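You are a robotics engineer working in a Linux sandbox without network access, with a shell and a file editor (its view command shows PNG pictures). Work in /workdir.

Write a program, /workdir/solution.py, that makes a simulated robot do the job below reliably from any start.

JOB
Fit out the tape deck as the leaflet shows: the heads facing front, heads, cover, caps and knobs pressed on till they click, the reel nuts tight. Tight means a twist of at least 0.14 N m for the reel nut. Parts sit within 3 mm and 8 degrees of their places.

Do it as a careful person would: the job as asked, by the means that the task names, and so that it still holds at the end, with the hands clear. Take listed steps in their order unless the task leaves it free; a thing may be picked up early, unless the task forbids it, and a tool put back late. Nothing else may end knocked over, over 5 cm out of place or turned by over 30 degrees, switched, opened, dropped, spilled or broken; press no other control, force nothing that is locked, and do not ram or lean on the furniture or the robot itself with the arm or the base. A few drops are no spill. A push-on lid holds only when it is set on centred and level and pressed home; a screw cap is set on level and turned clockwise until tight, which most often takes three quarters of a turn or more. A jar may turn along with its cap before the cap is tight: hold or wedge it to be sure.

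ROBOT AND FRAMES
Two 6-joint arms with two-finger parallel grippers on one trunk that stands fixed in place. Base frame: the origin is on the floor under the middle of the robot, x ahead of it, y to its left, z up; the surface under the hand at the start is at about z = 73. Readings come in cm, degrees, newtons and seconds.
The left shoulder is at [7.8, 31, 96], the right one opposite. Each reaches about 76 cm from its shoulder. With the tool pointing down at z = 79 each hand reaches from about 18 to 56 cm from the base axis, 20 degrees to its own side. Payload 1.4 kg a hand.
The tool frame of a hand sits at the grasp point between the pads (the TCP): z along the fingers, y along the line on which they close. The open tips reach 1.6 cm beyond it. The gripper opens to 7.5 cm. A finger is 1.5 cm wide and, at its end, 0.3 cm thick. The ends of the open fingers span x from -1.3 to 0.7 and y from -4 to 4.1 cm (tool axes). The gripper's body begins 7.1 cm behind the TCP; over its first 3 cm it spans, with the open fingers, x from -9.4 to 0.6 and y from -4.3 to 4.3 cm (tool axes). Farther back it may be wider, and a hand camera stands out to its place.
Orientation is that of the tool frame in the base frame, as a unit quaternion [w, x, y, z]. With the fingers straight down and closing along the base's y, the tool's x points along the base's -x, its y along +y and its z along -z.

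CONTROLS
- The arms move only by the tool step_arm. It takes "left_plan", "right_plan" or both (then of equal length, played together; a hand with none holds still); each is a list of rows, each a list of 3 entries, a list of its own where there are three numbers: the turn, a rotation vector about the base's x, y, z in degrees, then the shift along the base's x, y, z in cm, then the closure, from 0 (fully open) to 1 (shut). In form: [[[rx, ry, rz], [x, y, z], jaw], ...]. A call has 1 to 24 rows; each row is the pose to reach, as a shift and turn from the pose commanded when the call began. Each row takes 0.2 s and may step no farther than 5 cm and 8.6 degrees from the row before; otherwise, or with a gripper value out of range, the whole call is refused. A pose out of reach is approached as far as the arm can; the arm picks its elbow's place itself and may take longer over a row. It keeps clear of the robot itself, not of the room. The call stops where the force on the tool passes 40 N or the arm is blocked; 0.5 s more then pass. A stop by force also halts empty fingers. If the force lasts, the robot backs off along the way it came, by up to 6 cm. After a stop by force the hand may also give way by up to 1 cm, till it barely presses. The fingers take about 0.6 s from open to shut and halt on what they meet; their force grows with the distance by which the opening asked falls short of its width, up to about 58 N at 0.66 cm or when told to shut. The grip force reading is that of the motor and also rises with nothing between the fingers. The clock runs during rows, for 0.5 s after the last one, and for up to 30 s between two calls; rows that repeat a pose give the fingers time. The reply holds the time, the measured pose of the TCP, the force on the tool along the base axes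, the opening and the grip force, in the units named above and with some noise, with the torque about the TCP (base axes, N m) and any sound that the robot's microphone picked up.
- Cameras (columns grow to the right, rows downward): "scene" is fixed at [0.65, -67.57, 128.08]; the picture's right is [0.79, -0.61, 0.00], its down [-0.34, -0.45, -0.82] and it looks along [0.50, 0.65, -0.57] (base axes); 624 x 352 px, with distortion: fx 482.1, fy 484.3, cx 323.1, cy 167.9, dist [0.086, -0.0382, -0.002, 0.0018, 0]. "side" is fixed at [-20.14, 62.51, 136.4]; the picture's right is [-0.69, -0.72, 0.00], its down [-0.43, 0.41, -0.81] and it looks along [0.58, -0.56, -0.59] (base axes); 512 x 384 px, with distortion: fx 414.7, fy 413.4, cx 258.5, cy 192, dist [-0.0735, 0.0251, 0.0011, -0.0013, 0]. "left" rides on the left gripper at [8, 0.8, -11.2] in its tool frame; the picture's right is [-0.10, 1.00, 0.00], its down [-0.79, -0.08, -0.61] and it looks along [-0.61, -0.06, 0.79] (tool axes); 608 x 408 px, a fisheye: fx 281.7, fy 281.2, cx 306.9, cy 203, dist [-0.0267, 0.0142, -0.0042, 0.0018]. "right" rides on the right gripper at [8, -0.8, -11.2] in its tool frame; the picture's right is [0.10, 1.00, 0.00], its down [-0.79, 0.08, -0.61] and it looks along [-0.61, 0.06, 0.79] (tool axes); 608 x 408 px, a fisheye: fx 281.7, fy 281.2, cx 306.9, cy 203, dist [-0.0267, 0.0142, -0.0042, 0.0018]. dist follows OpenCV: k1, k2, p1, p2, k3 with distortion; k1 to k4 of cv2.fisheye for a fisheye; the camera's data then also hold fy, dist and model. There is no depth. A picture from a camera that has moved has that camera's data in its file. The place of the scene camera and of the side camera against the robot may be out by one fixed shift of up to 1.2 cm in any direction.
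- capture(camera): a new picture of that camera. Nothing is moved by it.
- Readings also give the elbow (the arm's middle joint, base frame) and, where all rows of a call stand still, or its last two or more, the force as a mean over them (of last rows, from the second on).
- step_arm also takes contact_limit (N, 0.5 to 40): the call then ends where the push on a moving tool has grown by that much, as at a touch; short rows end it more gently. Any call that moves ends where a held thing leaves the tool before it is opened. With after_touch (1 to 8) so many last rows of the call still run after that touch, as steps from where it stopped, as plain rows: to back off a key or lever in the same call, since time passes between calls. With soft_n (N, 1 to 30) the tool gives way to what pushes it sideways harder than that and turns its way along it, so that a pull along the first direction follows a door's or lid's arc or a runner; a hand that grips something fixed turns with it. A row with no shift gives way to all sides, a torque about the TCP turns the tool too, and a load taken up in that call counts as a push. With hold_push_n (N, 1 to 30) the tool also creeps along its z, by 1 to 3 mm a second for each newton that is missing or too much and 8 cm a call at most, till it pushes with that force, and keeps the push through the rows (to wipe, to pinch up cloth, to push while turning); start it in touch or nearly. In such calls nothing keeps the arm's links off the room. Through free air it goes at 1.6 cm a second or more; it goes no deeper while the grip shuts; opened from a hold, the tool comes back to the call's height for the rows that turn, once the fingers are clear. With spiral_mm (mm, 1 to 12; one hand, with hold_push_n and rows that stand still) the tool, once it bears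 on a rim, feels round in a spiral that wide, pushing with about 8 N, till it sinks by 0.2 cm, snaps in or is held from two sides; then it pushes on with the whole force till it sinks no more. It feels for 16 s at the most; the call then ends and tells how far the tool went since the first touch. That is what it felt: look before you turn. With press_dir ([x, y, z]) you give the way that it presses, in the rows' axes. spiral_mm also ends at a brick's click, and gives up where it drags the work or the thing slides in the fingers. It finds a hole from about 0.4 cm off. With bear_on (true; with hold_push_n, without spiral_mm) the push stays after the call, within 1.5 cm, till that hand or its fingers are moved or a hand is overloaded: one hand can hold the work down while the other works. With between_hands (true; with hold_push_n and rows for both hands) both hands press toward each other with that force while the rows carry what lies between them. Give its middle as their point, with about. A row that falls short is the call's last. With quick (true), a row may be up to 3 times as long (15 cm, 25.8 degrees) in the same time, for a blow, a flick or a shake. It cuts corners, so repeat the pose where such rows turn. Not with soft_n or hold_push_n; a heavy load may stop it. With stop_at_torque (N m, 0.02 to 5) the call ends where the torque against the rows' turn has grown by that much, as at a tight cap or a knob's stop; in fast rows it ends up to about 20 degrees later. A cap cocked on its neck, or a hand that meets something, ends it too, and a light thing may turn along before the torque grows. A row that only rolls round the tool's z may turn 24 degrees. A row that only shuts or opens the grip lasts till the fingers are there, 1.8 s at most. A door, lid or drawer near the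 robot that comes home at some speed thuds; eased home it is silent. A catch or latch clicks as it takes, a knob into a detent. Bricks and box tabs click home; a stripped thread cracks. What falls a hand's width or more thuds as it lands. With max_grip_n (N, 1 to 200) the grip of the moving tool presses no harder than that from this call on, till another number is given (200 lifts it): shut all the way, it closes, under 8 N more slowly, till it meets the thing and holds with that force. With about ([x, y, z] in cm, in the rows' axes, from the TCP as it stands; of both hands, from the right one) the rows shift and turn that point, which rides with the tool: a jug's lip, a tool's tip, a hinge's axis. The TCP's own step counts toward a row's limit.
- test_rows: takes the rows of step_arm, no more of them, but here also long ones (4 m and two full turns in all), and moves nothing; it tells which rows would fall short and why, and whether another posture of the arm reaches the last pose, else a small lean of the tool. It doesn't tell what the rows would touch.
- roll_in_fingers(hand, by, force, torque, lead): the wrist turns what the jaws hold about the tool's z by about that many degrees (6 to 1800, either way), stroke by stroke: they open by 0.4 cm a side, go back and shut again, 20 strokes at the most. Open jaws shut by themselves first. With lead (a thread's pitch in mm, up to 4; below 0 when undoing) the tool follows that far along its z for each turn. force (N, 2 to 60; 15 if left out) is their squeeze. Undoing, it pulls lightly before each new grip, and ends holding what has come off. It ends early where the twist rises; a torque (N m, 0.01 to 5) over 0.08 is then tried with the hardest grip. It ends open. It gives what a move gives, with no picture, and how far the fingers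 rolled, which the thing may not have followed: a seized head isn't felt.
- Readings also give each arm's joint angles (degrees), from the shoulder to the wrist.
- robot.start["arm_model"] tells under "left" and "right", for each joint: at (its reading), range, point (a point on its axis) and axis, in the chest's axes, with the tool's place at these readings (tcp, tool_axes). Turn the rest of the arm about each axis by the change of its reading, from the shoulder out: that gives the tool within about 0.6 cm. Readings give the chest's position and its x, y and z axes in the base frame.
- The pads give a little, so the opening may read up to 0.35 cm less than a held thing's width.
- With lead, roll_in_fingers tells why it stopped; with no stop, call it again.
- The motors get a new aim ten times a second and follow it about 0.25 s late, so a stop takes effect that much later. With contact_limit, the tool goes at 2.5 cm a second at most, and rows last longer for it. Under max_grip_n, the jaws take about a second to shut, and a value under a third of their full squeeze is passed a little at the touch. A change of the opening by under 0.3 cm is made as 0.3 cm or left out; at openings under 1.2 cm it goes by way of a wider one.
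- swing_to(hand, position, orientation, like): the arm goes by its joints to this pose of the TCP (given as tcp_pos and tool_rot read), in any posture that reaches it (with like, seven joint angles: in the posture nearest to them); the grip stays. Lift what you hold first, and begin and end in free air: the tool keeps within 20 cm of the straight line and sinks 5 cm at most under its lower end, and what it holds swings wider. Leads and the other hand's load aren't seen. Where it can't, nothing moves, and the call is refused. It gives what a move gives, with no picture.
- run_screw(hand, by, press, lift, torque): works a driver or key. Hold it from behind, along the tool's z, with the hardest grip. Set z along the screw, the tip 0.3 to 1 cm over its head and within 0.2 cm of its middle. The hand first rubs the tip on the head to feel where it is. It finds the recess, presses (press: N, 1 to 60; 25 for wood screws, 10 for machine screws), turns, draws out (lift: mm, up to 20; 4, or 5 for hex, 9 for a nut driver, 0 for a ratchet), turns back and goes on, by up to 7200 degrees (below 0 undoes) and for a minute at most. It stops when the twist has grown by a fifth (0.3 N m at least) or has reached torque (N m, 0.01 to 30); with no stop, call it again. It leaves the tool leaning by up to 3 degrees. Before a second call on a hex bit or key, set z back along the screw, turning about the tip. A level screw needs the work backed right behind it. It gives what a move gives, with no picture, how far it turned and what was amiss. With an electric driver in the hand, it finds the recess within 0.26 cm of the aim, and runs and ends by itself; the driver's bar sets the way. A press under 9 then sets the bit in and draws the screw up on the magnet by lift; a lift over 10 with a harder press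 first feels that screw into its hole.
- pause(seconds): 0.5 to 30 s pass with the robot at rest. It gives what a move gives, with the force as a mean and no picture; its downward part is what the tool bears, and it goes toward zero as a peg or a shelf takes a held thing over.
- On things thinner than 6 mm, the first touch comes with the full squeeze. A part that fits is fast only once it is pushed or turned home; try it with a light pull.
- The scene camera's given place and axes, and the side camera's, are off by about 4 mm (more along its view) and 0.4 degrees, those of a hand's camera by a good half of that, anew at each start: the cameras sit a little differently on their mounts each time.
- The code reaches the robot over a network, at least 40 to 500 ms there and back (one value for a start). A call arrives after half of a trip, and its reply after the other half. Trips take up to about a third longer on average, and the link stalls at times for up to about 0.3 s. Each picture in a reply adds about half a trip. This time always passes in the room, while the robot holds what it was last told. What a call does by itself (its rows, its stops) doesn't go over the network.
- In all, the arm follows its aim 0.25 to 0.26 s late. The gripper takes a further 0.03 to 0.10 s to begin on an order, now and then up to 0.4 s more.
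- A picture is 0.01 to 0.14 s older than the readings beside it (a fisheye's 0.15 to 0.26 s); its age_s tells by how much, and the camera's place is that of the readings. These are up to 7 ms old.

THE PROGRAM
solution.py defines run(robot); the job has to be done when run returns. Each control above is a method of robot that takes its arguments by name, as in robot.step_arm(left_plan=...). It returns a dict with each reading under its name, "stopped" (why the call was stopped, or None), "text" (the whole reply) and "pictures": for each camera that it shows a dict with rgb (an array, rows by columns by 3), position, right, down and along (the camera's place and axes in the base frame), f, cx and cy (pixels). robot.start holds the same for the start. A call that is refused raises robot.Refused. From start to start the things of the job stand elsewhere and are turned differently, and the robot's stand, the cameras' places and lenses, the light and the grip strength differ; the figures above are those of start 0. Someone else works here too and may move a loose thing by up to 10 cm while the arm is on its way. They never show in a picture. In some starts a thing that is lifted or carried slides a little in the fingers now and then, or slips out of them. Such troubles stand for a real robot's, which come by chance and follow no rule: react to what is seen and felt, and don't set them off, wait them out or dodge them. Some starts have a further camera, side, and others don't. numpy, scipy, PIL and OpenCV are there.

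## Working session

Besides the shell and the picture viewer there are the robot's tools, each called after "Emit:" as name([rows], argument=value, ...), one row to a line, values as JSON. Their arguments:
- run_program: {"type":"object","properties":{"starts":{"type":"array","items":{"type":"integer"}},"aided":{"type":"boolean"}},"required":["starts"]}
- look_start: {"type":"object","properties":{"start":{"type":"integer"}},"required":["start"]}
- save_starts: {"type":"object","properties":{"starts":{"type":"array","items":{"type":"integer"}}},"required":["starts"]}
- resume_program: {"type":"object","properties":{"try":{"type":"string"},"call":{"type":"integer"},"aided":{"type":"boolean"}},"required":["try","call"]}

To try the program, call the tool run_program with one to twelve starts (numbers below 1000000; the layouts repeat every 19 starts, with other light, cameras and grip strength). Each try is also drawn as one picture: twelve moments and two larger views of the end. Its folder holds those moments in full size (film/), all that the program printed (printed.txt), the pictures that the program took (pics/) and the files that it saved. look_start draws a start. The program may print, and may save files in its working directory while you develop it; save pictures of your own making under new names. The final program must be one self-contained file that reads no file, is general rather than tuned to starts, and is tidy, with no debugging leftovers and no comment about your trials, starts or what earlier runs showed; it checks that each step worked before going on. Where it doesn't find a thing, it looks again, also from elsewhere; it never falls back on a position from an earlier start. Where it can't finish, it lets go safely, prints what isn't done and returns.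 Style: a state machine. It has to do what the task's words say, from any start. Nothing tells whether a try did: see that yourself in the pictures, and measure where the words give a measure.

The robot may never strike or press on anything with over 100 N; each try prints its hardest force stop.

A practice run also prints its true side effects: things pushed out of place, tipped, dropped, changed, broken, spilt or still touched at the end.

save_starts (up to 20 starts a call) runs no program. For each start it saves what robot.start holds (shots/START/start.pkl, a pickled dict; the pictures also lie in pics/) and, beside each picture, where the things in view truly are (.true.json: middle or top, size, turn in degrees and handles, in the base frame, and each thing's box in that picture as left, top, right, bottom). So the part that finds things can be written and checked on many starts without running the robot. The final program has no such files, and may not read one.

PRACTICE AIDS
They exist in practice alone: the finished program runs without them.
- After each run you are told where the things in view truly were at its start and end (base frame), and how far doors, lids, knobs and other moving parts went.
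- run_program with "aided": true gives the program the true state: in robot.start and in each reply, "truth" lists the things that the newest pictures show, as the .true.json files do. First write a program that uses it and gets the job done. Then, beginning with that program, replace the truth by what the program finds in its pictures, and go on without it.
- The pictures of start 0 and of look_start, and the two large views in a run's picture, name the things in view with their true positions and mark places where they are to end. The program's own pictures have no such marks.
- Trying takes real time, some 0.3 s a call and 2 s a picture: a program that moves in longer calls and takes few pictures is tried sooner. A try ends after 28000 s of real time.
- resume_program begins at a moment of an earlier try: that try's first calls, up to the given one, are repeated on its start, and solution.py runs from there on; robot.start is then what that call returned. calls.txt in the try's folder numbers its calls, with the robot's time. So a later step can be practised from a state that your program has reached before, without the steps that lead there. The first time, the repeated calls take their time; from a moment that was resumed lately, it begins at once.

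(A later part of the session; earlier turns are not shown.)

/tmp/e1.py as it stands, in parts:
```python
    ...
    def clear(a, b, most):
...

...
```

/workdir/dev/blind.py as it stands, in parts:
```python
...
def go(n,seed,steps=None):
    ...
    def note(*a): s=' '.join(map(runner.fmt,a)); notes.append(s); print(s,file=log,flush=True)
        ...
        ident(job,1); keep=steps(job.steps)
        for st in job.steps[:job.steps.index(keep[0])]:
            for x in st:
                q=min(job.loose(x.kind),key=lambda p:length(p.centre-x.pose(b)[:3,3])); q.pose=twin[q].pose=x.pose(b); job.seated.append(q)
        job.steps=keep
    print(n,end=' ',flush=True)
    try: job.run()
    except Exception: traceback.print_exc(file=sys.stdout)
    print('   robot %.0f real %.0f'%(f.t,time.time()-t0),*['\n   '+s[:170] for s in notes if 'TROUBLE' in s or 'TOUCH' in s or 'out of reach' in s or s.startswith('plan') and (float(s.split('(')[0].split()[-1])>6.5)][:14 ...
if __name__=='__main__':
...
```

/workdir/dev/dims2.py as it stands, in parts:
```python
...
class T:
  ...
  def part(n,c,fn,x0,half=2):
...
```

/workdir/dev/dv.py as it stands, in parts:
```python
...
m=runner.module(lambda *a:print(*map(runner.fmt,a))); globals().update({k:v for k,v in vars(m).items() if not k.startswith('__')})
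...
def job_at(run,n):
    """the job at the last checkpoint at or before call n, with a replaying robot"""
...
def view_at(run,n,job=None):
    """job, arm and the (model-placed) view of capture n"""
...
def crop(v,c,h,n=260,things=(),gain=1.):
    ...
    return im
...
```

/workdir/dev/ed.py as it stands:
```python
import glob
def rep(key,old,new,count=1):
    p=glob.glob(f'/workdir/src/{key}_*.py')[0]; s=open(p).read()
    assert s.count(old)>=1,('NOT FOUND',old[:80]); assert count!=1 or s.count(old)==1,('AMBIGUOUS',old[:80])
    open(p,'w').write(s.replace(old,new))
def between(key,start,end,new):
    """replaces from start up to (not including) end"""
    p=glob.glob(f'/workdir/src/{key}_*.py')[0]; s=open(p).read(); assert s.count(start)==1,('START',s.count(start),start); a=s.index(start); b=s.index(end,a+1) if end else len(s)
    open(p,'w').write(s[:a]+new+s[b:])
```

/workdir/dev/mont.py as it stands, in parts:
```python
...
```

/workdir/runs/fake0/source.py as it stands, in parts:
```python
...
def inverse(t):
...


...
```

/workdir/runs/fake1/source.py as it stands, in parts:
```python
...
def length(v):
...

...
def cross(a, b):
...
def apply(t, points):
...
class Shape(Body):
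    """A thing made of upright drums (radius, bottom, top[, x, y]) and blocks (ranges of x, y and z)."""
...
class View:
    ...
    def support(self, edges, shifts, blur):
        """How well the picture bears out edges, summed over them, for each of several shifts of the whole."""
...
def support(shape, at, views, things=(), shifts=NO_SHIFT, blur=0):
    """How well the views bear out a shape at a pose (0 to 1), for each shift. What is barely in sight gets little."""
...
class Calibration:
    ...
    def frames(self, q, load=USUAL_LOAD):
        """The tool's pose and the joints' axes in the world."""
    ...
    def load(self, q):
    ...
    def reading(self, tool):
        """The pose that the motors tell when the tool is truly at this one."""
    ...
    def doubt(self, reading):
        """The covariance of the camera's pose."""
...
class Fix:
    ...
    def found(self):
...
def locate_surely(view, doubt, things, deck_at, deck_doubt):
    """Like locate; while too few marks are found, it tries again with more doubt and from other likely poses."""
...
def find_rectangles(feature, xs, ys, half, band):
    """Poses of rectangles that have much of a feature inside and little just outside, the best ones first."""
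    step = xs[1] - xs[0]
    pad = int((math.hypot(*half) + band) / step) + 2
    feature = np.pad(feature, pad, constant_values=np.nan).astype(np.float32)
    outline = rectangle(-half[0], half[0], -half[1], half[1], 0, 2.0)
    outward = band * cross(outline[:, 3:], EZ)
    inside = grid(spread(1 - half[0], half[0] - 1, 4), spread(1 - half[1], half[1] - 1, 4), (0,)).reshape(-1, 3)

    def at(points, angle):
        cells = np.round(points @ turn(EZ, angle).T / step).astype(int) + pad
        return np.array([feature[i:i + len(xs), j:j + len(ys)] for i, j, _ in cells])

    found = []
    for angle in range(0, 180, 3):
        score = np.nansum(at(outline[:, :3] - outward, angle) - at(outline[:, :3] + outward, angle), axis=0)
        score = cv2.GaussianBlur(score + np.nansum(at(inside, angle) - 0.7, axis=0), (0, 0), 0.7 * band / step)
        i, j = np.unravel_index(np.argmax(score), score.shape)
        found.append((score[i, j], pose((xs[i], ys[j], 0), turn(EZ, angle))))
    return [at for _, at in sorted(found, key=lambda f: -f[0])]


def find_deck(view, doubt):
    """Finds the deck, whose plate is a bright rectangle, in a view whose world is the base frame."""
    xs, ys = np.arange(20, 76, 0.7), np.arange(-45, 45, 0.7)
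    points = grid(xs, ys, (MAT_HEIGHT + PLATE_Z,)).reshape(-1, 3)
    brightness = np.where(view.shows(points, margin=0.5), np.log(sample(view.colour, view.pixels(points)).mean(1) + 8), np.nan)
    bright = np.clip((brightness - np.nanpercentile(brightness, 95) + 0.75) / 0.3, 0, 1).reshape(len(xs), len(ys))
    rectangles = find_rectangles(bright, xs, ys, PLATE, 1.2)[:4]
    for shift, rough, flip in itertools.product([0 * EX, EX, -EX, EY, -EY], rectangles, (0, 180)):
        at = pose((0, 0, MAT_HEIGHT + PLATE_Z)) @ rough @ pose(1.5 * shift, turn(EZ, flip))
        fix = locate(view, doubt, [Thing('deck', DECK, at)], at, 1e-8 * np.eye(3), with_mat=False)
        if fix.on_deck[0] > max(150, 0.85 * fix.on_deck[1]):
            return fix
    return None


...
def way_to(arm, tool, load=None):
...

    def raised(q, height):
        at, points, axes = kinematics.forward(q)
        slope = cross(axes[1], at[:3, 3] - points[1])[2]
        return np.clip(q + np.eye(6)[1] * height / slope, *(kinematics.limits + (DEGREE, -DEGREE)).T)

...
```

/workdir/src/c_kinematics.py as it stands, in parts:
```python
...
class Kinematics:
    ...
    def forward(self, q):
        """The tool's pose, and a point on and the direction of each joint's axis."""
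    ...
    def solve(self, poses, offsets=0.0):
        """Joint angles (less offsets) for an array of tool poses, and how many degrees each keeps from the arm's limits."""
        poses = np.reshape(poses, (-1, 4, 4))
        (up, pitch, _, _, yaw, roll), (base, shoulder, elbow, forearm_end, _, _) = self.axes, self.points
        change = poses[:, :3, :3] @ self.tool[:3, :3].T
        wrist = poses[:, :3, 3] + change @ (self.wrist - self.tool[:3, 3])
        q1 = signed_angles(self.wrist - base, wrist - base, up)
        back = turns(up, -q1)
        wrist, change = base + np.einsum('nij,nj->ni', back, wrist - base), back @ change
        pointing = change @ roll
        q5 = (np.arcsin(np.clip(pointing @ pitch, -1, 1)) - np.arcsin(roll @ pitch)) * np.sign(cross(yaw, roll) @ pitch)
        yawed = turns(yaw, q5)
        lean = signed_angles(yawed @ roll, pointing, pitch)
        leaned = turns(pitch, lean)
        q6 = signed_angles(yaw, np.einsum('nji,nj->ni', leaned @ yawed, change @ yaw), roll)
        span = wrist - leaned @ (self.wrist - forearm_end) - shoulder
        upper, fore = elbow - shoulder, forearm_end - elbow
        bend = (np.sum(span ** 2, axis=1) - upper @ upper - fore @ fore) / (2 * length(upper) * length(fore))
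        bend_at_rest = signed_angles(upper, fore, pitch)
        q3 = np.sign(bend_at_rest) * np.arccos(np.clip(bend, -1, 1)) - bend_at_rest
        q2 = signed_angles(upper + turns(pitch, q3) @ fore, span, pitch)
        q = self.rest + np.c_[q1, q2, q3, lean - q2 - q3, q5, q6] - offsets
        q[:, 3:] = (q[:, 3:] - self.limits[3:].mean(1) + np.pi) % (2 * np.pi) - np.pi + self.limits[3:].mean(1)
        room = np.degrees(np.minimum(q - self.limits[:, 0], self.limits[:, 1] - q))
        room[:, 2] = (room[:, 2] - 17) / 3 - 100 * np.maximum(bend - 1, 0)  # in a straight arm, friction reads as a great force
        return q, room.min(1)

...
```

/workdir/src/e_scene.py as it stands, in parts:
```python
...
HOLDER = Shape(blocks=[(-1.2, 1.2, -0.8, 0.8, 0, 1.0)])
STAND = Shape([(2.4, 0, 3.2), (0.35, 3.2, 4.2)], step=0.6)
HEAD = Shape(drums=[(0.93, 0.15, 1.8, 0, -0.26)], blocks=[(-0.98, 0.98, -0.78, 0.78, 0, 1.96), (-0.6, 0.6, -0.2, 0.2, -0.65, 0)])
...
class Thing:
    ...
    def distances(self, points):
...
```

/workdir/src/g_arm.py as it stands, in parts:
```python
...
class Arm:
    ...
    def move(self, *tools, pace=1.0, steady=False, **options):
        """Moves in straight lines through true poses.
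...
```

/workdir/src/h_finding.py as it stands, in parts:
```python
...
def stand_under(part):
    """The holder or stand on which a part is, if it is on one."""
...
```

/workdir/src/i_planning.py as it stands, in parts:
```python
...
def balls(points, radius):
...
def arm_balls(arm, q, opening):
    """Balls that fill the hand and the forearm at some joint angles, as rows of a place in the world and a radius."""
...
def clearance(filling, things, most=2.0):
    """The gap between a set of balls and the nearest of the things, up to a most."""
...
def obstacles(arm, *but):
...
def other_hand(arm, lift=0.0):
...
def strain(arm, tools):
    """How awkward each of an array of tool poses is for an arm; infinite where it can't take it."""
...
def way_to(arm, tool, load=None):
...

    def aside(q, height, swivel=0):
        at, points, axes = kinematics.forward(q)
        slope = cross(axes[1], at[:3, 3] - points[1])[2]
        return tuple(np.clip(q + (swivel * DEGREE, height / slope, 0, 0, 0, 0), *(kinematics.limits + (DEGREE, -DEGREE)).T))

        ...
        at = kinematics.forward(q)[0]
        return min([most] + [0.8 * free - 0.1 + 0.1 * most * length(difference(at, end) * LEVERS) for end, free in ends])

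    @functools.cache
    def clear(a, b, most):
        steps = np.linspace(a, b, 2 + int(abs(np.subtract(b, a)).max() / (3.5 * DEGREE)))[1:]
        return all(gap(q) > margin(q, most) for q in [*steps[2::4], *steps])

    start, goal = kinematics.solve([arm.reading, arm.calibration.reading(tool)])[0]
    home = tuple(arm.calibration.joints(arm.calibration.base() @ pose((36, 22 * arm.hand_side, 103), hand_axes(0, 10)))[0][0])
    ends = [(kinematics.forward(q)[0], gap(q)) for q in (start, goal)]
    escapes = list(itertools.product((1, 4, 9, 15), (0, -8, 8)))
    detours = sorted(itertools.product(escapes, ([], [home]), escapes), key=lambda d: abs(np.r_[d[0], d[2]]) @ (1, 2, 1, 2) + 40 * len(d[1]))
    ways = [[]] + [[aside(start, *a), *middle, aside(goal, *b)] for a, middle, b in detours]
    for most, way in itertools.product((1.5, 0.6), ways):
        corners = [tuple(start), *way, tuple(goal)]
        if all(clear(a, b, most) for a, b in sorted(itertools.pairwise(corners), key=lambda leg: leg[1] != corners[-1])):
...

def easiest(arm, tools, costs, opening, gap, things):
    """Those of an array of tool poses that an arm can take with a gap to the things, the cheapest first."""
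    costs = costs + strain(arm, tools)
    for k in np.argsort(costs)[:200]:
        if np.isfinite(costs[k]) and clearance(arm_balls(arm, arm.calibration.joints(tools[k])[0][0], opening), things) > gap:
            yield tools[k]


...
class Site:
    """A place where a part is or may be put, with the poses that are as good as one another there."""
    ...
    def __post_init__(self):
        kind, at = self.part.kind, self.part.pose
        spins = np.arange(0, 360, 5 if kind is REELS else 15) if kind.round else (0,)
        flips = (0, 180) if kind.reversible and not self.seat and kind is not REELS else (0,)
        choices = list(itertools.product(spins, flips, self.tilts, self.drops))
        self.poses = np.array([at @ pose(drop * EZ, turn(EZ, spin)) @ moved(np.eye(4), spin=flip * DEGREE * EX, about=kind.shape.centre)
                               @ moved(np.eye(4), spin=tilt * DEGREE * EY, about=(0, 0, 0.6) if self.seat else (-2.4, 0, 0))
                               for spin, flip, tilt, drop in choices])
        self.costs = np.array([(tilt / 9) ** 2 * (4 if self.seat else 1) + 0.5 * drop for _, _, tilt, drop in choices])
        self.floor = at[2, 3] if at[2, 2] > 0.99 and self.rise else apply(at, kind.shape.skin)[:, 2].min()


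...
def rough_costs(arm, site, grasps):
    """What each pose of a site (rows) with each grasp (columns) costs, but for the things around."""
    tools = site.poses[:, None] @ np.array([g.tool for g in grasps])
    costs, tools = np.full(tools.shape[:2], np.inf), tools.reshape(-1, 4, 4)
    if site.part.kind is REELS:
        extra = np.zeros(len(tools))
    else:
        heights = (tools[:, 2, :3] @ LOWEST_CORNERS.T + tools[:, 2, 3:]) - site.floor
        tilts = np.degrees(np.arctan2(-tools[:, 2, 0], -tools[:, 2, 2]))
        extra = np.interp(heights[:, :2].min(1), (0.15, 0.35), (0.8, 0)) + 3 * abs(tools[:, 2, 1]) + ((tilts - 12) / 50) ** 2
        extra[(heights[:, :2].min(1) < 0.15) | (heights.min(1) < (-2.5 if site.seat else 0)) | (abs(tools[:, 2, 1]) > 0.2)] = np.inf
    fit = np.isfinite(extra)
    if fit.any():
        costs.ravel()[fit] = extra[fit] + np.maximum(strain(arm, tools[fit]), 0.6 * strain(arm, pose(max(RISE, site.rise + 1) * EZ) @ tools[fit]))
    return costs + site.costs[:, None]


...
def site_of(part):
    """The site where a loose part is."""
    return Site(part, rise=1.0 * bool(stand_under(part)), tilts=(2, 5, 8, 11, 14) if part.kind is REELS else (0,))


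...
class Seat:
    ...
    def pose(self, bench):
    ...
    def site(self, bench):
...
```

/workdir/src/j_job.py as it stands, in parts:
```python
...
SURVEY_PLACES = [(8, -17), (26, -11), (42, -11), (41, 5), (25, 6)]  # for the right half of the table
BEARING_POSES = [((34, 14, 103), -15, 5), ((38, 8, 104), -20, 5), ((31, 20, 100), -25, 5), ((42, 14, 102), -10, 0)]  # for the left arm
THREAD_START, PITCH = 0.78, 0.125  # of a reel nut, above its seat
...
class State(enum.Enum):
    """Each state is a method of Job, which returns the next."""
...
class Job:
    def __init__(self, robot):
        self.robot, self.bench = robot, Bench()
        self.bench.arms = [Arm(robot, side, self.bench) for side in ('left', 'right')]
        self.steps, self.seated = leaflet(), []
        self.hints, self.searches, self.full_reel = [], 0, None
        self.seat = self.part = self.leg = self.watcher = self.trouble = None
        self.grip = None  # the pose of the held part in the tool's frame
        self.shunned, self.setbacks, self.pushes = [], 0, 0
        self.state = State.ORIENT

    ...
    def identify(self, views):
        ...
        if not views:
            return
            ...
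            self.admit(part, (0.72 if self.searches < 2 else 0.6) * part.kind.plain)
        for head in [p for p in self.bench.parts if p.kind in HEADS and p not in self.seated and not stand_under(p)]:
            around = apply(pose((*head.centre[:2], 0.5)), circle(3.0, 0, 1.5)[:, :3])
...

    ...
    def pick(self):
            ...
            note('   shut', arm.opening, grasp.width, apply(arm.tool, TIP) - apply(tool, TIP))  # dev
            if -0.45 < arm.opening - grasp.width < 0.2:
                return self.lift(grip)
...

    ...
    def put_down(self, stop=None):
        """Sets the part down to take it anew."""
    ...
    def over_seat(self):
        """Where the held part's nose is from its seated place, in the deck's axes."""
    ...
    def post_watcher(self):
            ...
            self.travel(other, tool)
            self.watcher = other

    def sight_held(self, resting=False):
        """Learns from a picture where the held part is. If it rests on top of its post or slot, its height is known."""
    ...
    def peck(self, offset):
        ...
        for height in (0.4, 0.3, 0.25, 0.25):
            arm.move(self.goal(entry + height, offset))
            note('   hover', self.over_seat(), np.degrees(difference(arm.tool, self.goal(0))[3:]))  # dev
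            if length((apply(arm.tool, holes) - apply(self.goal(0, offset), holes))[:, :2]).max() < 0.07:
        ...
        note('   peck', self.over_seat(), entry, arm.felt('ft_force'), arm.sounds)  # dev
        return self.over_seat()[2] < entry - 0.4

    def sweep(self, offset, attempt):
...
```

View /workdir/v/a.png

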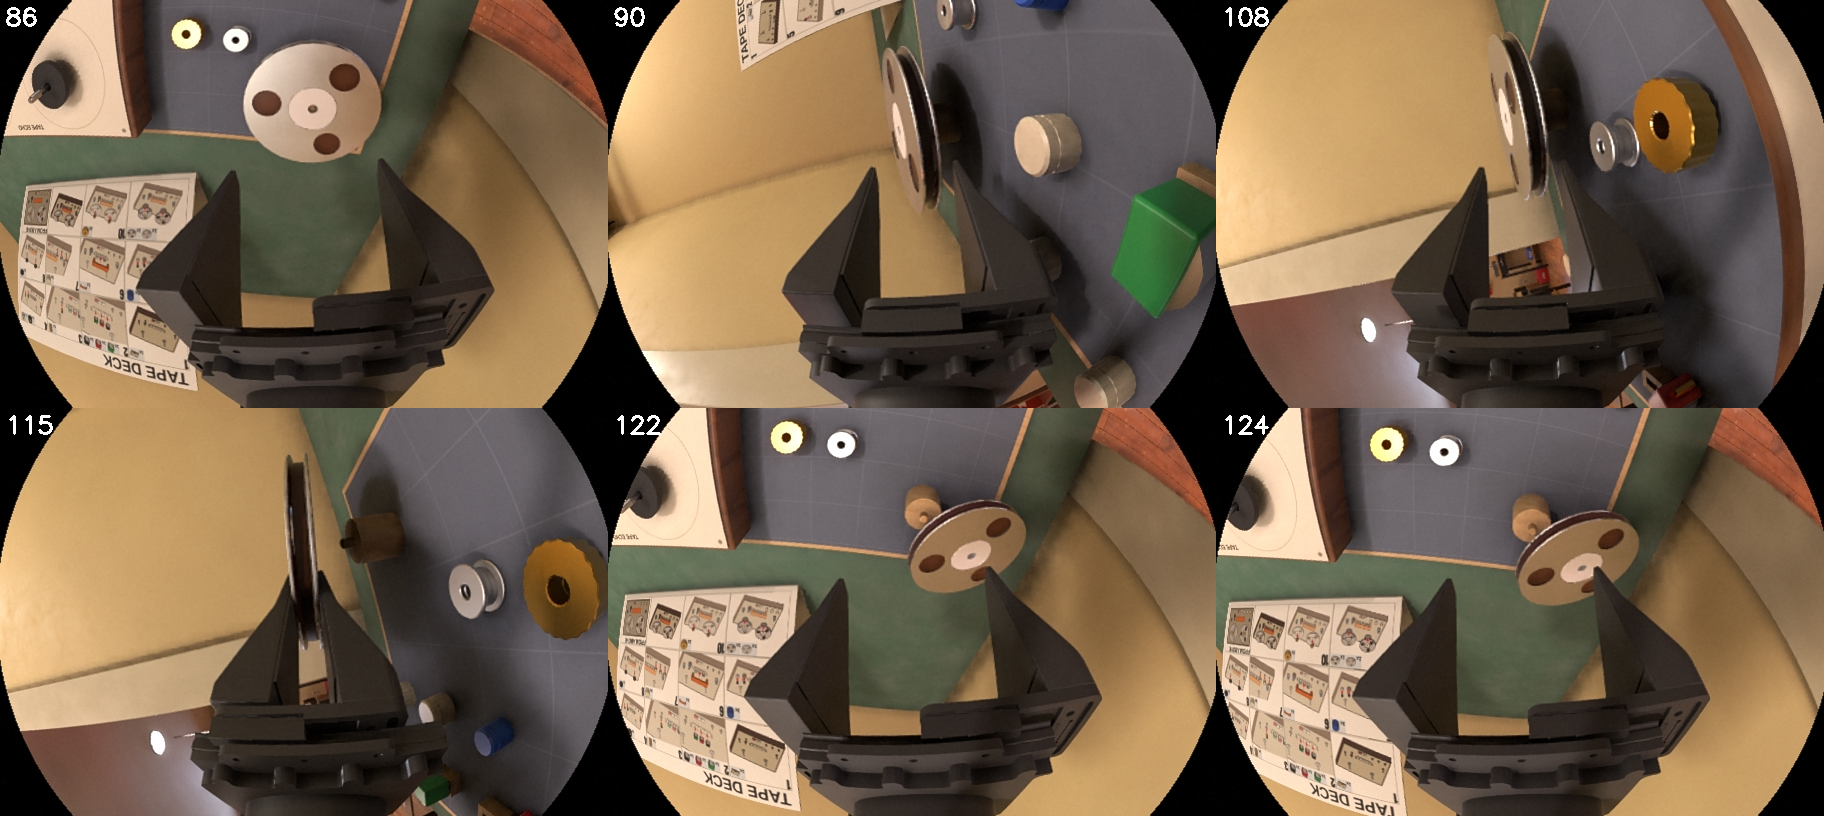

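```bash
cd /workdir/dev && cat > g6.py <<'E'
from dv import *
import time; time.sleep=lambda t:0
real=way_to
def spy(arm,tool,load=None):
    t0=time.time(); w=real(arm,tool,load)
    if w is not None: return w
    print('failed after %.1f s'%(time.time()-t0))
    things,opening=obstacles(arm)+other_hand(arm),max(arm.opening,(1-arm.closure)*7.5); K=arm.calibration.kinematics
    start,goal=K.solve([arm.reading,arm.calibration.reading(tool)])[0]; print('opening',opening,np.degrees(start).round(),np.degrees(goal).round())
    def raised(q,height):
        at,points,axes=K.forward(q); slope=cross(axes[1],at[:3,3]-points[1])[2]; print('slope',slope)
        return np.clip(q+np.eye(6)[1]*height/slope,*(K.limits+(DEGREE,-DEGREE)).T)
    for way in ([],[raised(start,9),raised(goal,9)]):
        c=[start,*way,goal]
        for q in [start]+[q for a,b in itertools.pairwise(c) for q in np.linspace(a,b,2+int(abs(b-a).max()/(3.5*DEGREE)))[1:]][::-2][::-1]:
            B=arm_balls(arm,q,opening)
            if load: B=np.vstack([B,balls(apply(arm.calibration.frames(q)[0] @ load.pose, load.shape.skin), 0)])
            L=[(t.name,round(clearance(B,[t]),2),B[np.argmin(t.distances(B[:,:3])-B[:,3])].round(1)) for t in things if clearance(B,[t])<1.5]
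            if L: print(np.degrees(q).round(),arm.calibration.frames(q)[0][:3,3].round(1),L)
        print()
    raise Halt
m.way_to=spy; m.note=lambda *a:None
for run,n in (('015_start122',78),('015_start114',102)):
    job=job_at(run,n)
    try:
        while True: job.state=getattr(job,job.state.value)()
    except Halt: pass
E
timeout 300 python g6.py
```

```text
failed after 2.2 s
opening 4.03 [-14.  45.  56.  78.  89. -37.] [-54.  49. 133. -52.  20.  49.]
slope -40.84230251010976
slope -30.70531581040717
[-27.  47.  80.  37.  67. -10.] [-37.6  10.7   7. ] [('reel', 0.21, array([-39.2,  10.2,   4.7,   0. ]))]
[-29.  47.  84.  30.  64.  -5.] [-38.1  10.8   5.8] [('reel', -0.04, array([-39.8,  11. ,   4.4,   0. ]))]
[-31.  47.  88.  23.  60.  -1.] [-38.6  10.8   4.8] [('reel', -0.05, array([-41.1,   9.1,   4.4,   0. ])), ('room', 0.47, array([-47.7,  10.4,  21.9,   3.8]))]
[-33.  47.  92.  16.  56.   4.] [-39.   10.6   4. ] [('reel', -0.07, array([-41.1,   8.8,   4.4,   0.1])), ('stand', 1.48, array([-36.7,  11.5,   3.9,   0. ])), ('room', -0.67, array([-48.9,   8.8,  20.6,   3.8]))]
[-35.  47.  96.  10.  53.   8.] [-39.3  10.3   3.4] [('reel', -0.11, array([-40.9,   7.8,   3.3,   0.1])), ('stand', 1.27, array([-37.2,  11.1,   3.8,   0. ])), ('room', -1.64, array([-49.8,   7.1,  19.4,   3.8]))]
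[-37.  48. 101.   3.  49.  13.] [-39.6   9.7   3. ] [('reel', -0.04, array([-37.9,  11.6,   3.3,   0. ])), ('stand', 1.07, array([-37.6,  10.6,   3.6,   0. ])), ('room', -2.51, array([-50.7,   5.3,  18.3,   3.8]))]
[-39.  48. 105.  -4.  46.  17.] [-39.8   9.    2.8] [('reel', -0.05, array([-37.8,  10.3,   3.3,   0. ])), ('stand', 0.85, array([-37.9,  10. ,   3.5,   0. ])), ('room', -4.45, array([-51.3,   3.3,  17.3,   3.8]))]
[-41.  48. 109. -11.  42.  22.] [-40.    8.2   2.8] [('reel', -0.05, array([-38.6,   9.5,   4.4,   0. ])), ('stand', 0.63, array([-37.9,   9.7,   3.3,   0. ])), ('guide roller', 0.56, array([-43.2,   2.2,   2. ,   0.2])), ('room', -5.07, array([-51.8,   1.3,  16.4,   3.8]))]
[-43.  48. 113. -18.  38.  26.] [-40.    7.1   2.9] [('reel', -0.05, array([-38.8,   7.9,   4.4,   0. ])), ('stand', 0.52, array([-38.1,   8.8,   3.6,   0. ])), ('guide roller', -0.11, array([-42.6,   1.7,   1.6,   0.1])), ('room', -5.37, array([-52.1,  -0.7,  15.6,   3.8]))]
[-46.  48. 117. -25.  35.  31.] [-39.9   6.    3.2] [('reel', -0.05, array([-38.3,   7.9,   4.4,   0. ])), ('stand', 0.94, array([-38.1,   7.6,   4.1,   0. ])), ('guide roller', -0.23, array([-42.2,   0.5,   1.5,   0.1])), ('room', -4.94, array([-52.2,  -2.9,  15. ,   3.8]))]
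[-48.  49. 121. -31.  31.  36.] [-39.7   4.6   3.6] [('reel', 0.25, array([-38. ,   6.3,   4.7,   0. ])), ('guide roller', -0.19, array([-41.1,   0.5,   1.5,   0.1])), ('room', -2.8, array([-52.1,  -5. ,  14.5,   3.8]))]
[-50.  49. 125. -38.  27.  40.] [-39.3   3.2   4.2] [('reel', 0.99, array([-37.7,   4.9,   5.5,   0. ])), ('guide roller', 0.28, array([-41.4,   0.3,   2. ,   0.1])), ('knob', 0.99, array([-41.6,  -3.7,   2. ,   0.2])), ('room', -1.63, array([-51.2,  -3. ,   4.9,   0.9]))]
[-52.  49. 129. -45.  24.  45.] [-38.8   1.7   4.9] [('reel', 0.74, array([-38.4,   2.1,   2.6,   0. ])), ('guide roller', 0.87, array([-41.8,  -0. ,   2.6,   0.1])), ('knob', 0.27, array([-40.5,  -4.3,   2.1,   0.2])), ('room', -0.67, array([-50.3,  -4.1,   6.9,   0.9]))]
[-54.  49. 133. -52.  20.  49.] [-38.2   0.1   5.7] [('reel', 1.04, array([-37.9,   1. ,   3.4,   0. ])), ('knob', 0.82, array([-39.6,  -5.8,   2.6,   0.2])), ('room', 0.51, array([-49.2,  -4.6,   7.7,   0.9]))]

[-32.  33.  90.  20.  58.   2.] [-40.4  13.3  16. ] [('room', 0.53, array([-47.7,   8.5,  33.3,   3.8]))]
[-34.  33.  94.  13.  55.   6.] [-41.   13.1  15.4] [('room', -0.66, array([-48.9,   7.1,  32.1,   3.8]))]
[-36.  33.  98.   6.  51.  11.] [-41.6  12.8  15. ] [('room', -2.09, array([-49.9,   5.6,  30.9,   3.8]))]
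[-38.  33. 103.  -1.  47.  15.] [-42.   12.2  14.6] [('room', -3.86, array([-50.8,   3.9,  29.7,   3.8]))]
[-40.  33. 107.  -7.  44.  20.] [-42.3  11.4  14.4] [('room', -4.81, array([-51.5,   2.2,  28.7,   3.8]))]
[-42.  33. 111. -14.  40.  24.] [-42.5  10.4  14.3] [('room', -5.35, array([-52. ,   0.3,  27.7,   3.8]))]
[-44.  33. 115. -21.  37.  29.] [-42.6   9.2  14.3] [('room', -5.71, array([-52.4,  -1.6,  26.8,   3.8]))]
[-47.  33. 119. -28.  33.  33.] [-42.6   7.9  14.4] [('room', -4.15, array([-52.6,  -3.6,  26. ,   3.8]))]
[-49.  33. 123. -35.  29.  38.] [-42.3   6.3  14.6] [('room', -4.26, array([-53.9,  -0.1,  17.2,   0.9]))]
[-51.  33. 127. -42.  26.  42.] [-41.9   4.7  14.8] [('room', -3.67, array([-53.3,  -0.7,  16.2,   0.9]))]
[-53.  33. 131. -48.  22.  47.] [-41.4   3.   15.1] [('room', -3.02, array([-53.4,  -1. ,  14.8,   0.2]))]
[-54.  36. 133. -52.  20.  49.] [-40.7   1.8  13.3] [('room', -2.14, array([-51.7,  -2.4,  12.9,   0.9]))]
[-54.  43. 133. -52.  20.  49.] [-39.6   1.1   9.4] [('room', -1.07, array([-51.4,  -3. ,   7.5,   0.2]))]
[-54.  49. 133. -52.  20.  49.] [-38.2   0.1   5.7] [('reel', 1.04, array([-37.9,   1. ,   3.4,   0. ])), ('knob', 0.82, array([-39.6,  -5.8,   2.6,   0.2])), ('room', 0.51, array([-49.2,  -4.6,   7.7,   0.9]))]

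failed after 3.0 s
opening 1.17 [  0.  50. 142. -78. 138. 109.] [-12.  56. 118. -73.  14.  85.]
slope -41.3637348116534
slope -37.23221847380906
[  0.  50. 142. -78. 138. 109.] [-31.3   4.5   7.1] [('stand', 1.49, array([-36.9,   9.4,   4.7,   0. ]))]
[ -0.  50. 141. -78. 131. 108.] [-30.    6.    6.8] [('stand', 0.61, array([-35.2,   8.3,   4.8,   0. ]))]
[ -1.  50. 139. -77. 124. 107.] [-28.7   7.3   6.6] [('stand', 0.61, array([-37.7,   9.8,   3.6,   0. ]))]
[ -2.  51. 138. -77. 118. 105.] [-27.3   8.4   6.5] [('stand', 0.56, array([-35.7,  10.9,   3.6,   0. ])), ('room', 0.73, array([-29.5,  19.3,   3.9,   0. ]))]
[ -2.  51. 137. -77. 111. 104.] [-25.8   9.3   6.5] [('stand', 1.48, array([-33. ,  10.5,   4.2,   0. ])), ('room', -0.42, array([-28. ,  20.4,   3.7,   0. ]))]
[ -3.  51. 135. -77. 104. 103.] [-24.3  10.    6.6] [('room', -1.32, array([-25.3,  21.3,   3.8,   0. ]))]
[ -4.  52. 134. -76.  97. 101.] [-22.9  10.5   6.8] [('deck', 1.28, array([-17.9,  13.6,   6.1,   0. ])), ('room', -1.98, array([-23.7,  22. ,   3.9,   0. ]))]
[ -4.  52. 133. -76.  90. 100.] [-21.4  10.9   7. ] [('deck', 1.49, array([-15.9,  13.9,   6.2,   0. ])), ('room', -2.35, array([-21. ,  22.3,   4.3,   0. ]))]
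[ -5.  52. 131. -76.  83.  98.] [-20.1  11.    7.4] [('room', -2.5, array([-19.5,  22.5,   4.6,   0. ]))]
[ -6.  53. 130. -75.  76.  97.] [-18.8  10.9   7.7] [('deck', 1.45, array([-19.6,   3. ,   6.2,   0.9])), ('room', -2.37, array([-17.5,  22.4,   5.2,   0. ]))]
[ -7.  53. 129. -75.  69.  96.] [-17.6  10.6   8.2] [('deck', 1.32, array([-19.3,   2.9,   6.4,   0.9])), ('room', -1.98, array([-16.3,  22. ,   5.7,   0. ]))]
[ -7.  53. 127. -75.  62.  94.] [-16.5  10.1   8.6] [('deck', 1.33, array([-19. ,   2.7,   6.7,   0.9])), ('room', -1.36, array([-14.6,  21.4,   6.4,   0. ]))]
[ -8.  54. 126. -75.  55.  93.] [-15.6   9.4   9.1] [('deck', 1.46, array([-18.9,   2.4,   7. ,   0.9])), ('room', -0.49, array([-13. ,  20.5,   7.2,   0. ]))]
[ -9.  54. 125. -74.  48.  92.] [-14.8   8.6   9.6] [('room', 0.61, array([-11.6,  19.4,   7.9,   0. ]))]
[ -9.  54. 123. -74.  41.  90.] [-14.2   7.6  10. ] [('deck', 0.44, array([-8.6,  5.8,  9.8,  0. ]))]
[-10.  55. 122. -74.  34.  89.] [-13.7   6.5  10.5] [('deck', 0.7, array([-8.4,  4.1, 10.2,  0. ]))]
[-11.  55. 121. -73.  27.  88.] [-13.5   5.3  10.9] [('deck', 1.2, array([-8.5,  6.5, 10.2,  0. ]))]
[-11.  55. 119. -73.  21.  86.] [-13.4   4.   11.3] [('deck', 0.92, array([-8.2,  4.7, 10.6,  0. ]))]

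[  0.  50. 142. -78. 138. 109.] [-31.3   4.5   7.1] [('stand', 1.49, array([-36.9,   9.4,   4.7,   0. ]))]
[ -1.  38. 139. -77. 124. 107.] [-28.7   9.6  16.7] [('room', -0.13, array([-29.8,  20.1,  17. ,   0. ]))]
[ -2.  38. 138. -77. 118. 105.] [-27.3  10.8  16.9] [('room', -1.69, array([-28.2,  21.7,  15.9,   0. ]))]
[ -2.  38. 137. -77. 111. 104.] [-25.9  11.6  17.2] [('room', -3.01, array([-26.9,  23. ,  17.1,   0. ]))]
[ -3.  39. 135. -77. 104. 103.] [-24.4  12.3  17.5] [('room', -3.99, array([-26. ,  24. ,  17.1,   0. ]))]
[ -4.  39. 134. -76.  97. 101.] [-23.   12.8  17.8] [('room', -4.6, array([-23.9,  24.6,  17.6,   0. ]))]
[ -4.  39. 133. -76.  90. 100.] [-21.6  13.   18.2] [('room', -4.91, array([-21.8,  24.9,  17.9,   0. ]))]
[ -5.  39. 131. -76.  83.  98.] [-20.3  13.1  18.5] [('room', -4.95, array([-19.7,  25. ,  18.5,   0. ]))]
[ -6.  40. 130. -75.  76.  97.] [-19.   12.9  18.9] [('room', -4.71, array([-17.8,  24.7,  19. ,   0. ]))]
[ -7.  40. 129. -75.  69.  96.] [-17.8  12.5  19.3] [('room', -4.22, array([-16.5,  24.2,  19.5,   0. ]))]
[ -7.  40. 127. -75.  62.  94.] [-16.8  12.   19.6] [('room', -3.46, array([-14.8,  23.5,  20. ,   0. ]))]
[ -8.  40. 126. -75.  55.  93.] [-15.8  11.2  19.9] [('room', -2.46, array([-13.3,  22.5,  19.4,   0. ]))]
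[ -9.  41. 125. -74.  48.  92.] [-15.1  10.3  20.2] [('room', -1.26, array([-11.9,  21.3,  19.8,   0. ]))]
[ -9.  41. 123. -74.  41.  90.] [-14.5   9.3  20.4] [('room', 0.15, array([-10.7,  19.9,  20.4,   0. ]))]
```

```bash
cd /workdir/dev && cat > g7.py <<'E'
from dv import *
import time; time.sleep=lambda t:0
run='015_start114'; V=[]
for n in (122,124,126):
    job,arm,v=view_at(run,n); fix=locate_surely(v,arm.calibration.doubt(arm.reading),job.bench.things,job.bench.deck.pose,job.bench.deck_doubt); v.camera=fix.camera; v.tool=fix.camera@inverse(arm.calibration.mount); V.append(v)
at=pose((-35.5,8.03,0))
for r in (1.1,1.2,1.3,1.4,1.5,1.6,2.4): S=Shape([(r, 0, 3.2), (0.35, 3.2, 4.2)]); print(r,support(S,at,V))
cv2.imwrite('/workdir/v/a.png',np.hstack([crop(v,np.array([-35.5,8,2]),4,400,[Thing('s',Shape([(1.5, 0, 3.2), (0.35, 3.2, 4.2)]),at)],1.3) for v in V]))
E
timeout 100 python g7.py
```

```text
1.1 [0.07]
1.2 [0.08]
1.3 [0.14]
1.4 [0.27]
1.5 [0.45]
1.6 [0.52]
2.4 [0.04]
```

View /workdir/v/a.png

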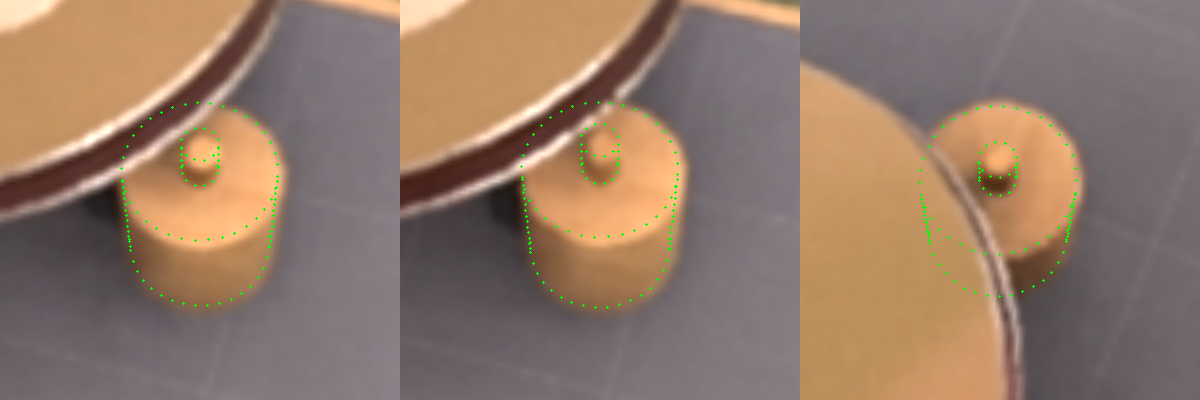

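```bash
cd /workdir/dev && python - <<'E'
from ed import *
rep('e',"STAND = Shape([(2.4, 0, 3.2), (0.35, 3.2, 4.2)], step=0.6)","STAND = Shape([(1.6, 0, 3.2), (0.3, 3.2, 4.1)], step=0.6)")
rep('i',"(-2.4, 0, 0))","(-STAND.high[0], 0, 0))")
rep('c',"room[:, 2] = (room[:, 2] - 17) / 3 -","room[:, 2] = (room[:, 2] - 26) / 3 -")
rep('i',"np.maximum(strain(arm, tools[fit]), 0.6 * strain(arm, pose(max(RISE, site.rise + 1) * EZ) @ tools[fit]))","np.maximum(strain(arm, tools[fit]), 0.8 * strain(arm, pose(max(RISE, site.rise + 1) * EZ) @ tools[fit]))")
# deck
rep('f',"""    return [at for _, at in sorted(found, key=lambda f: -f[0])]
""","""    scores = np.array([score for score, _ in found])
    peaks = (scores >= np.roll(scores, 1)) & (scores >= np.roll(scores, -1))
    return [found[k][1] for k in np.lexsort((-scores, ~peaks))]
""")
rep('f',"fix.on_deck[0] > max(150, 0.85 * fix.on_deck[1]):\n            return fix\n    return None",
"""fix.on_deck[0] > max(120, 0.72 * fix.on_deck[1]):
            return fix
    return None""")
rep('j',"BEARING_POSES = [((34, 14, 103), -15, 5), ((38, 8, 104), -20, 5), ((31, 20, 100), -25, 5), ((42, 14, 102), -10, 0)]  # for the left arm",
"BEARING_POSES = [((37, 14, 103), -15, 5), ((50, 10, 100), -20, 15), ((31, 20, 100), -25, 5), ((44, 4, 102), -30, 10)]  # for the left arm")
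between('i',"    start, goal = kinematics.solve([arm.reading","def easiest",'''    start, goal = map(tuple, kinematics.solve([arm.reading, arm.calibration.reading(tool)])[0])
    ends = [(kinematics.forward(q)[0], gap(q)) for q in (start, goal)]
    rises = sorted(itertools.product((1, 4, 9, 15), repeat=2), key=sum)
    for way in [[goal]] + [[raised(start, a), raised(goal, b), goal] for a, b in rises]:
        if all(clear(a, b, 1.5) for a, b in reversed(list(itertools.pairwise([start, *way])))):
            return np.array(way)
    limits = kinematics.limits + np.outer((2, 2, 2, 2, 4, 2), (DEGREE, -DEGREE))
    limits[2, 0] = 35 * DEGREE
    ways = (explore(start, goal, limits, functools.partial(clear, most=most)) for most in (1.5, 0.6))
    return next((np.array(way) for way in ways if way), None)


def explore(start, goal, limits, clear):
    """Corners of a way between two sets of joint angles, found by growing a tree of clear steps from each; or None."""
    random, trees = np.random.default_rng(0), [{start: [start]}, {goal: [goal]}]
    for count in range(600):
        tree, other = trees[::1 if count % 2 else -1]
        root = list(tree)[random.integers(len(tree))]
        aim = np.array(next(iter(other))) - root
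        step = random.normal(0, random.uniform(3, 14) * DEGREE, 6) * (0.7, 0.7, 1, 1.5, 1.5, 1.5) + aim * random.uniform(0, 0.5, 6) * (count % 3 > 0)
        corner = tuple(np.clip(root + step, *limits.T))
        if clear(root, corner):
            tree[corner] = tree[root] + [corner]
            nearest = min(other, key=lambda q: length(np.subtract(q, corner)))
            if clear(corner, nearest):
                corners, way = (tree[corner] + other[nearest][::-1])[::1 if count % 2 else -1], [start]
                while way[-1] != goal:
                    ahead = corners[corners.index(way[-1]) + 1:]
                    way.append(next((q for q in ahead[:0:-1] if clear(way[-1], q)), ahead[0]))
                return way[1:]
    return None


''')
rep('i',"""    def aside(q, height, swivel=0):""","    def raised(q, height):")
rep('i',"q + (swivel * DEGREE, height / slope, 0, 0, 0, 0)","np.add(q, (0, height / slope, 0, 0, 0, 0))")
rep('j',"""            arm.move(self.goal(entry + height, offset))
""","""            if not arm.move(self.goal(entry + height, offset)):
                return False
""")
rep('j',"        return self.over_seat()[2] < entry - 0.4\n","        return self.over_seat()[2] < entry - 0.4 and length(self.over_seat()[:2]) < 0.5\n")
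rep('j',"if -0.45 < arm.opening - grasp.width < 0.2:","if -0.45 < arm.opening - grasp.width < (0.6 if part.kind is REELS else 0.2):")
rep('j',"""                self.grip = None
            else:
                return self.put_down(self.leg.start)""","""                self.grip = None
            else:
                return State.ENTER if self.part.kind is REELS else self.put_down(self.leg.start)""")
rep('j',"""        for head in [p for p in self.bench.parts if p.kind in HEADS and p not in self.seated and not stand_under(p)]:""",
"""        for head in [p for p in self.bench.parts if p.kind in HEADS and not self.leg and not stand_under(p)]:""")
rep('i',"return Site(part, rise=1.0 * bool(stand_under(part)), tilts","return Site(part, rise=(3.5 if part.kind is REELS else 1.0) * bool(stand_under(part)), tilts")
rep('j',"""            self.watcher = other
""","""            self.watcher = other
        note('   watcher', tool is not None)  # dev
""")
E
sed -i "s/if 'TROUBLE' in s or 'TOUCH' in s or/if 'TROUBLE' in s or 'TOUCH' in s and 'reel nut' not in s or 'watcher False' in s or/" blind.py
sed -i 's/^    if w is not None: return w/    print(time.time()-t0,w is not None and np.degrees(w).round(0))\n    if w is not None and len(w)!=1 and time.time()-t0>.3: raise Halt\n    if w is not None: return w/' g6.py; timeout 200 python g6.py; timeout 100 python g4.py
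```

```text
0.14071011543273926 [[ 23.  28.  91.  34.  86.  -5.]
 [-14.  29.  62.  75.  89. -56.]
 [-14.  42.  62.  75.  89. -56.]]
13.781185388565063 [[-18.  39. 108.  66.  16.  -1.]
 [-47.  39. 144. -41.  32.  43.]
 [-54.  49. 133. -52.  20.  49.]]
0.08554530143737793 [[-15.  46.  55.  72.  88. -15.]]
2.5704007148742676 [[ -5.  37. 105.   0. 141.  47.]
 [ -1.  32. 125. -86. 140.  90.]
 [  5.  54. 145. -83. 144. 113.]]
share 0.9626865671641791
[(array([61.3,  6.8]), 174), (array([54.3,  4. ]), 81), (array([62. , 10.3]), 3), (array([62. , 11.7]), 9)]
[(190, 228), (90, 235), (84, 223), (79, 236), (73, 203), (72, 195)]
share 0.9328358208955224
[(array([61.3,  8.2]), 177), (array([55.,  4.]), 81), (array([62. , 10.3]), 9), (array([59.9,  6.1]), 102)]
[(216, 260), (216, 256), (204, 260), (198, 238), (93, 259), (93, 238)]
share 0.9552238805970149
[(array([56.4,  7.5]), 90), (array([55.7,  4. ]), 84), (array([60.6,  7.5]), 177), (array([59.9,  7.5]), 171)]
[(147, 173), (130, 175), (130, 172), (130, 168), (81, 182), (77, 178)]
share 0.9626865671641791
[(array([61.3,  7.5]), 177), (array([55.,  4.]), 90), (array([53.6,  3.3]), 81), (array([54.3,  4.7]), 99)]
[(243, 248), (222, 227), (221, 243), (219, 223), (214, 233), (138, 282)]
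```

```bash
cd /workdir/dev && export OMP_NUM_THREADS=1 OPENBLAS_NUM_THREADS=1; (timeout 550 python blind.py s 1 17 3 8 16 11 > /tmp/b1.txt 2>&1 &); timeout 550 python blind.py s 1 12 15 7 4 18 > /tmp/b2.txt 2>&1; sleep 5; cat /tmp/b1.txt /tmp/b2.txt
```

```text
17 Not done: erase head, record head, play head, capstan sleeve, pinch roller, left guide roller, right guide roller, cap of the pinch roller, cap of the left guide roller, cap of the right guide roller, head cover, knob 1, knob 2, knob 3, left reel table, right reel table, full reel, empty reel, left reel nut, right reel nut. The last trouble: no way was found to take the erase head.
   robot 142 real 42 
   plan erase head inf () 
   !! TROUBLE Trouble('no way was found to take the erase head') 
   plan erase head inf () 
   !! TROUBLE Trouble('no way was found to take the erase head') 
   plan erase head inf () 
   !! TROUBLE Trouble('no way was found to take the erase head') 
   plan erase head inf () 
   !! TROUBLE Trouble('no way was found to take the erase head') 
   plan erase head inf () 
   !! TROUBLE Trouble('no way was found to take the erase head') 
   plan erase head inf () 
   !! TROUBLE Trouble('no way was found to take the erase head') 
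   plan erase head inf () 
   !! TROUBLE Trouble('no way was found to take the erase head')
3 The tape deck is fitted out.
   robot 559 real 37 
   FAKE TOUCH left guide roller -0.31
8 The tape deck is fitted out.
   robot 852 real 63 
      watcher False 
   !! TROUBLE Trouble('the erase head would not go into its place') 
   !! TROUBLE Trouble('the fingers did not get hold of the erase head') 
      watcher False 
   !! TROUBLE Trouble('the erase head would not go into its place') 
      watcher False 
   !! TROUBLE Trouble('the erase head would not go into its place') 
   FAKE TOUCH left deck -0.15 
   FAKE TOUCH left pinch roller -0.67 
   FAKE TOUCH left guide roller -0.27 
   plan reel 7.60 ((left 1.20 h72 t8 c0.1 [-35.   8.] h1 t4 c0.7 )) 
   plan reel 7.00 ((left 1.20 h73 t11 c0.1 [35.  8.] h21 t4 c0.4 ))
16 The tape deck is fitted out.
   robot 616 real 40 
   plan erase head 20.30 ((left 2.61 h168 t30 c0.2 [-24.  -8.] h60 t30 c0.0 [-3.  1.]) (right 1.97 h150 t40 c0.0 [-3.  1.] h30 t40 c0.1 [ 14. -11.]) (right 1.97 h30 t-40 c0. 
   plan erase head 15.70 ((right 1.97 h150 t40 c0.0 [-3.  1.] h30 t40 c0.1 [ 14. -11.]) (right 1.97 h30 t-40 c0.7 [ 14. -11.] h180 t50 c4.6 )) 
   plan erase head 11.30 ((right 1.97 h30 t-40 c0.7 [ 14. -11.] h180 t50 c4.6 )) 
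      watcher False 
   FAKE TOUCH right deck -0.22 
   FAKE TOUCH right deck -0.27 
   FAKE TOUCH right deck -0.61 
   FAKE TOUCH right deck -0.91 
   FAKE TOUCH right deck -1.07 
   FAKE TOUCH right deck -0.91 
   FAKE TOUCH right deck -0.73 
   FAKE TOUCH right deck -0.48 
   FAKE TOUCH right deck -0.22 
   FAKE TOUCH left guide roller -0.31
11 12 The tape deck is fitted out.
   robot 627 real 55 
   plan play head 11.00 ((left 1.97 h91 t-10 c1.0 [-35. -12.] h30 t-10 c0.0 [  2. -11.]) (right 1.97 h-150 t-30 c0.5 [  2. -11.] h86 t60 c0.1 )) 
      watcher False 
   FAKE TOUCH left guide roller -0.25 
   FAKE TOUCH left guide roller -0.12 
   plan reel 8.80 ((right 1.20 h127 t14 c0.5 [-35.   8.] h171 t2 c0.2 )) 
   plan reel 8.30 ((right 1.20 h135 t5 c0.2 [35.  8.] h-179 t4 c0.5 ))
15 The tape deck is fitted out.
   robot 571 real 27 
   FAKE TOUCH right pinch roller -0.69 
   FAKE TOUCH right guide roller -0.17 
   FAKE TOUCH left deck -0.17 
   FAKE TOUCH left record head -0.16
7 The tape deck is fitted out.
   robot 578 real 47 
   plan record head 11.50 ((right 1.97 h123 t39 c0.3 [-27. -14.] h30 t40 c0.0 [ 14. -11.]) (right 1.97 h30 t-40 c0.2 [ 14. -11.] h-180 t50 c0.1 )) 
      watcher False 
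      watcher False 
   FAKE TOUCH left guide roller -0.21 
   FAKE TOUCH right record head -0.16 
   FAKE TOUCH left deck -0.17 
   plan reel table 8.30 ((left 5.40 h103 t40 c4.9 [-27.   9.] h60 t40 c0.0 )) 
   FAKE TOUCH left reel -0.14
4 The tape deck is fitted out.
   robot 680 real 33 
      watcher False 
   !! TROUBLE Trouble('the erase head would not go into its place') 
   !! TROUBLE Trouble('the fingers did not get hold of the erase head') 
   FAKE TOUCH right pinch roller -0.65 
   FAKE TOUCH right guide roller -0.27 
   plan cover 7.50 ((right 3.18 h90 t10 c0.0 [40. -8.] h60 t10 c0.0 [28. -7.]) (left 3.18 h60 t50 c0.0 [28. -7.] h-0 t50 c0.5 )) 
   FAKE TOUCH left deck -0.28 
   FAKE TOUCH left record head -0.26 
   plan reel table 6.90 ((left 5.40 h48 t40 c2.4 [-26.  12.] h75 t40 c0.0 ))
18 The tape deck is fitted out.
   robot 806 real 49 
   plan play head 10.40 ((left 1.97 h165 t12 c0.9 [-32.  -9.] h30 t10 c0.0 [14. -9.]) (right 1.97 h-150 t-30 c0.5 [14. -9.] h180 t60 c0.1 )) 
      watcher False 
   FAKE TOUCH right deck -0.23 
      watcher False 
   !! TROUBLE Trouble('the erase head would not go into its place') 
   !! TROUBLE Trouble('the fingers did not get hold of the erase head') 
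      watcher False 
   !! TROUBLE Trouble('the record head would not go into its place') 
   !! TROUBLE Trouble('the fingers did not get hold of the record head') 
   plan guide roller 7.40 ((left 2.34 h95 t-30 c0.9 [-40. -18.] h15 t60 c0.0 )) 
   FAKE TOUCH right pinch roller -0.68 
   FAKE TOUCH right deck -0.22 
   FAKE TOUCH right deck -0.29
```

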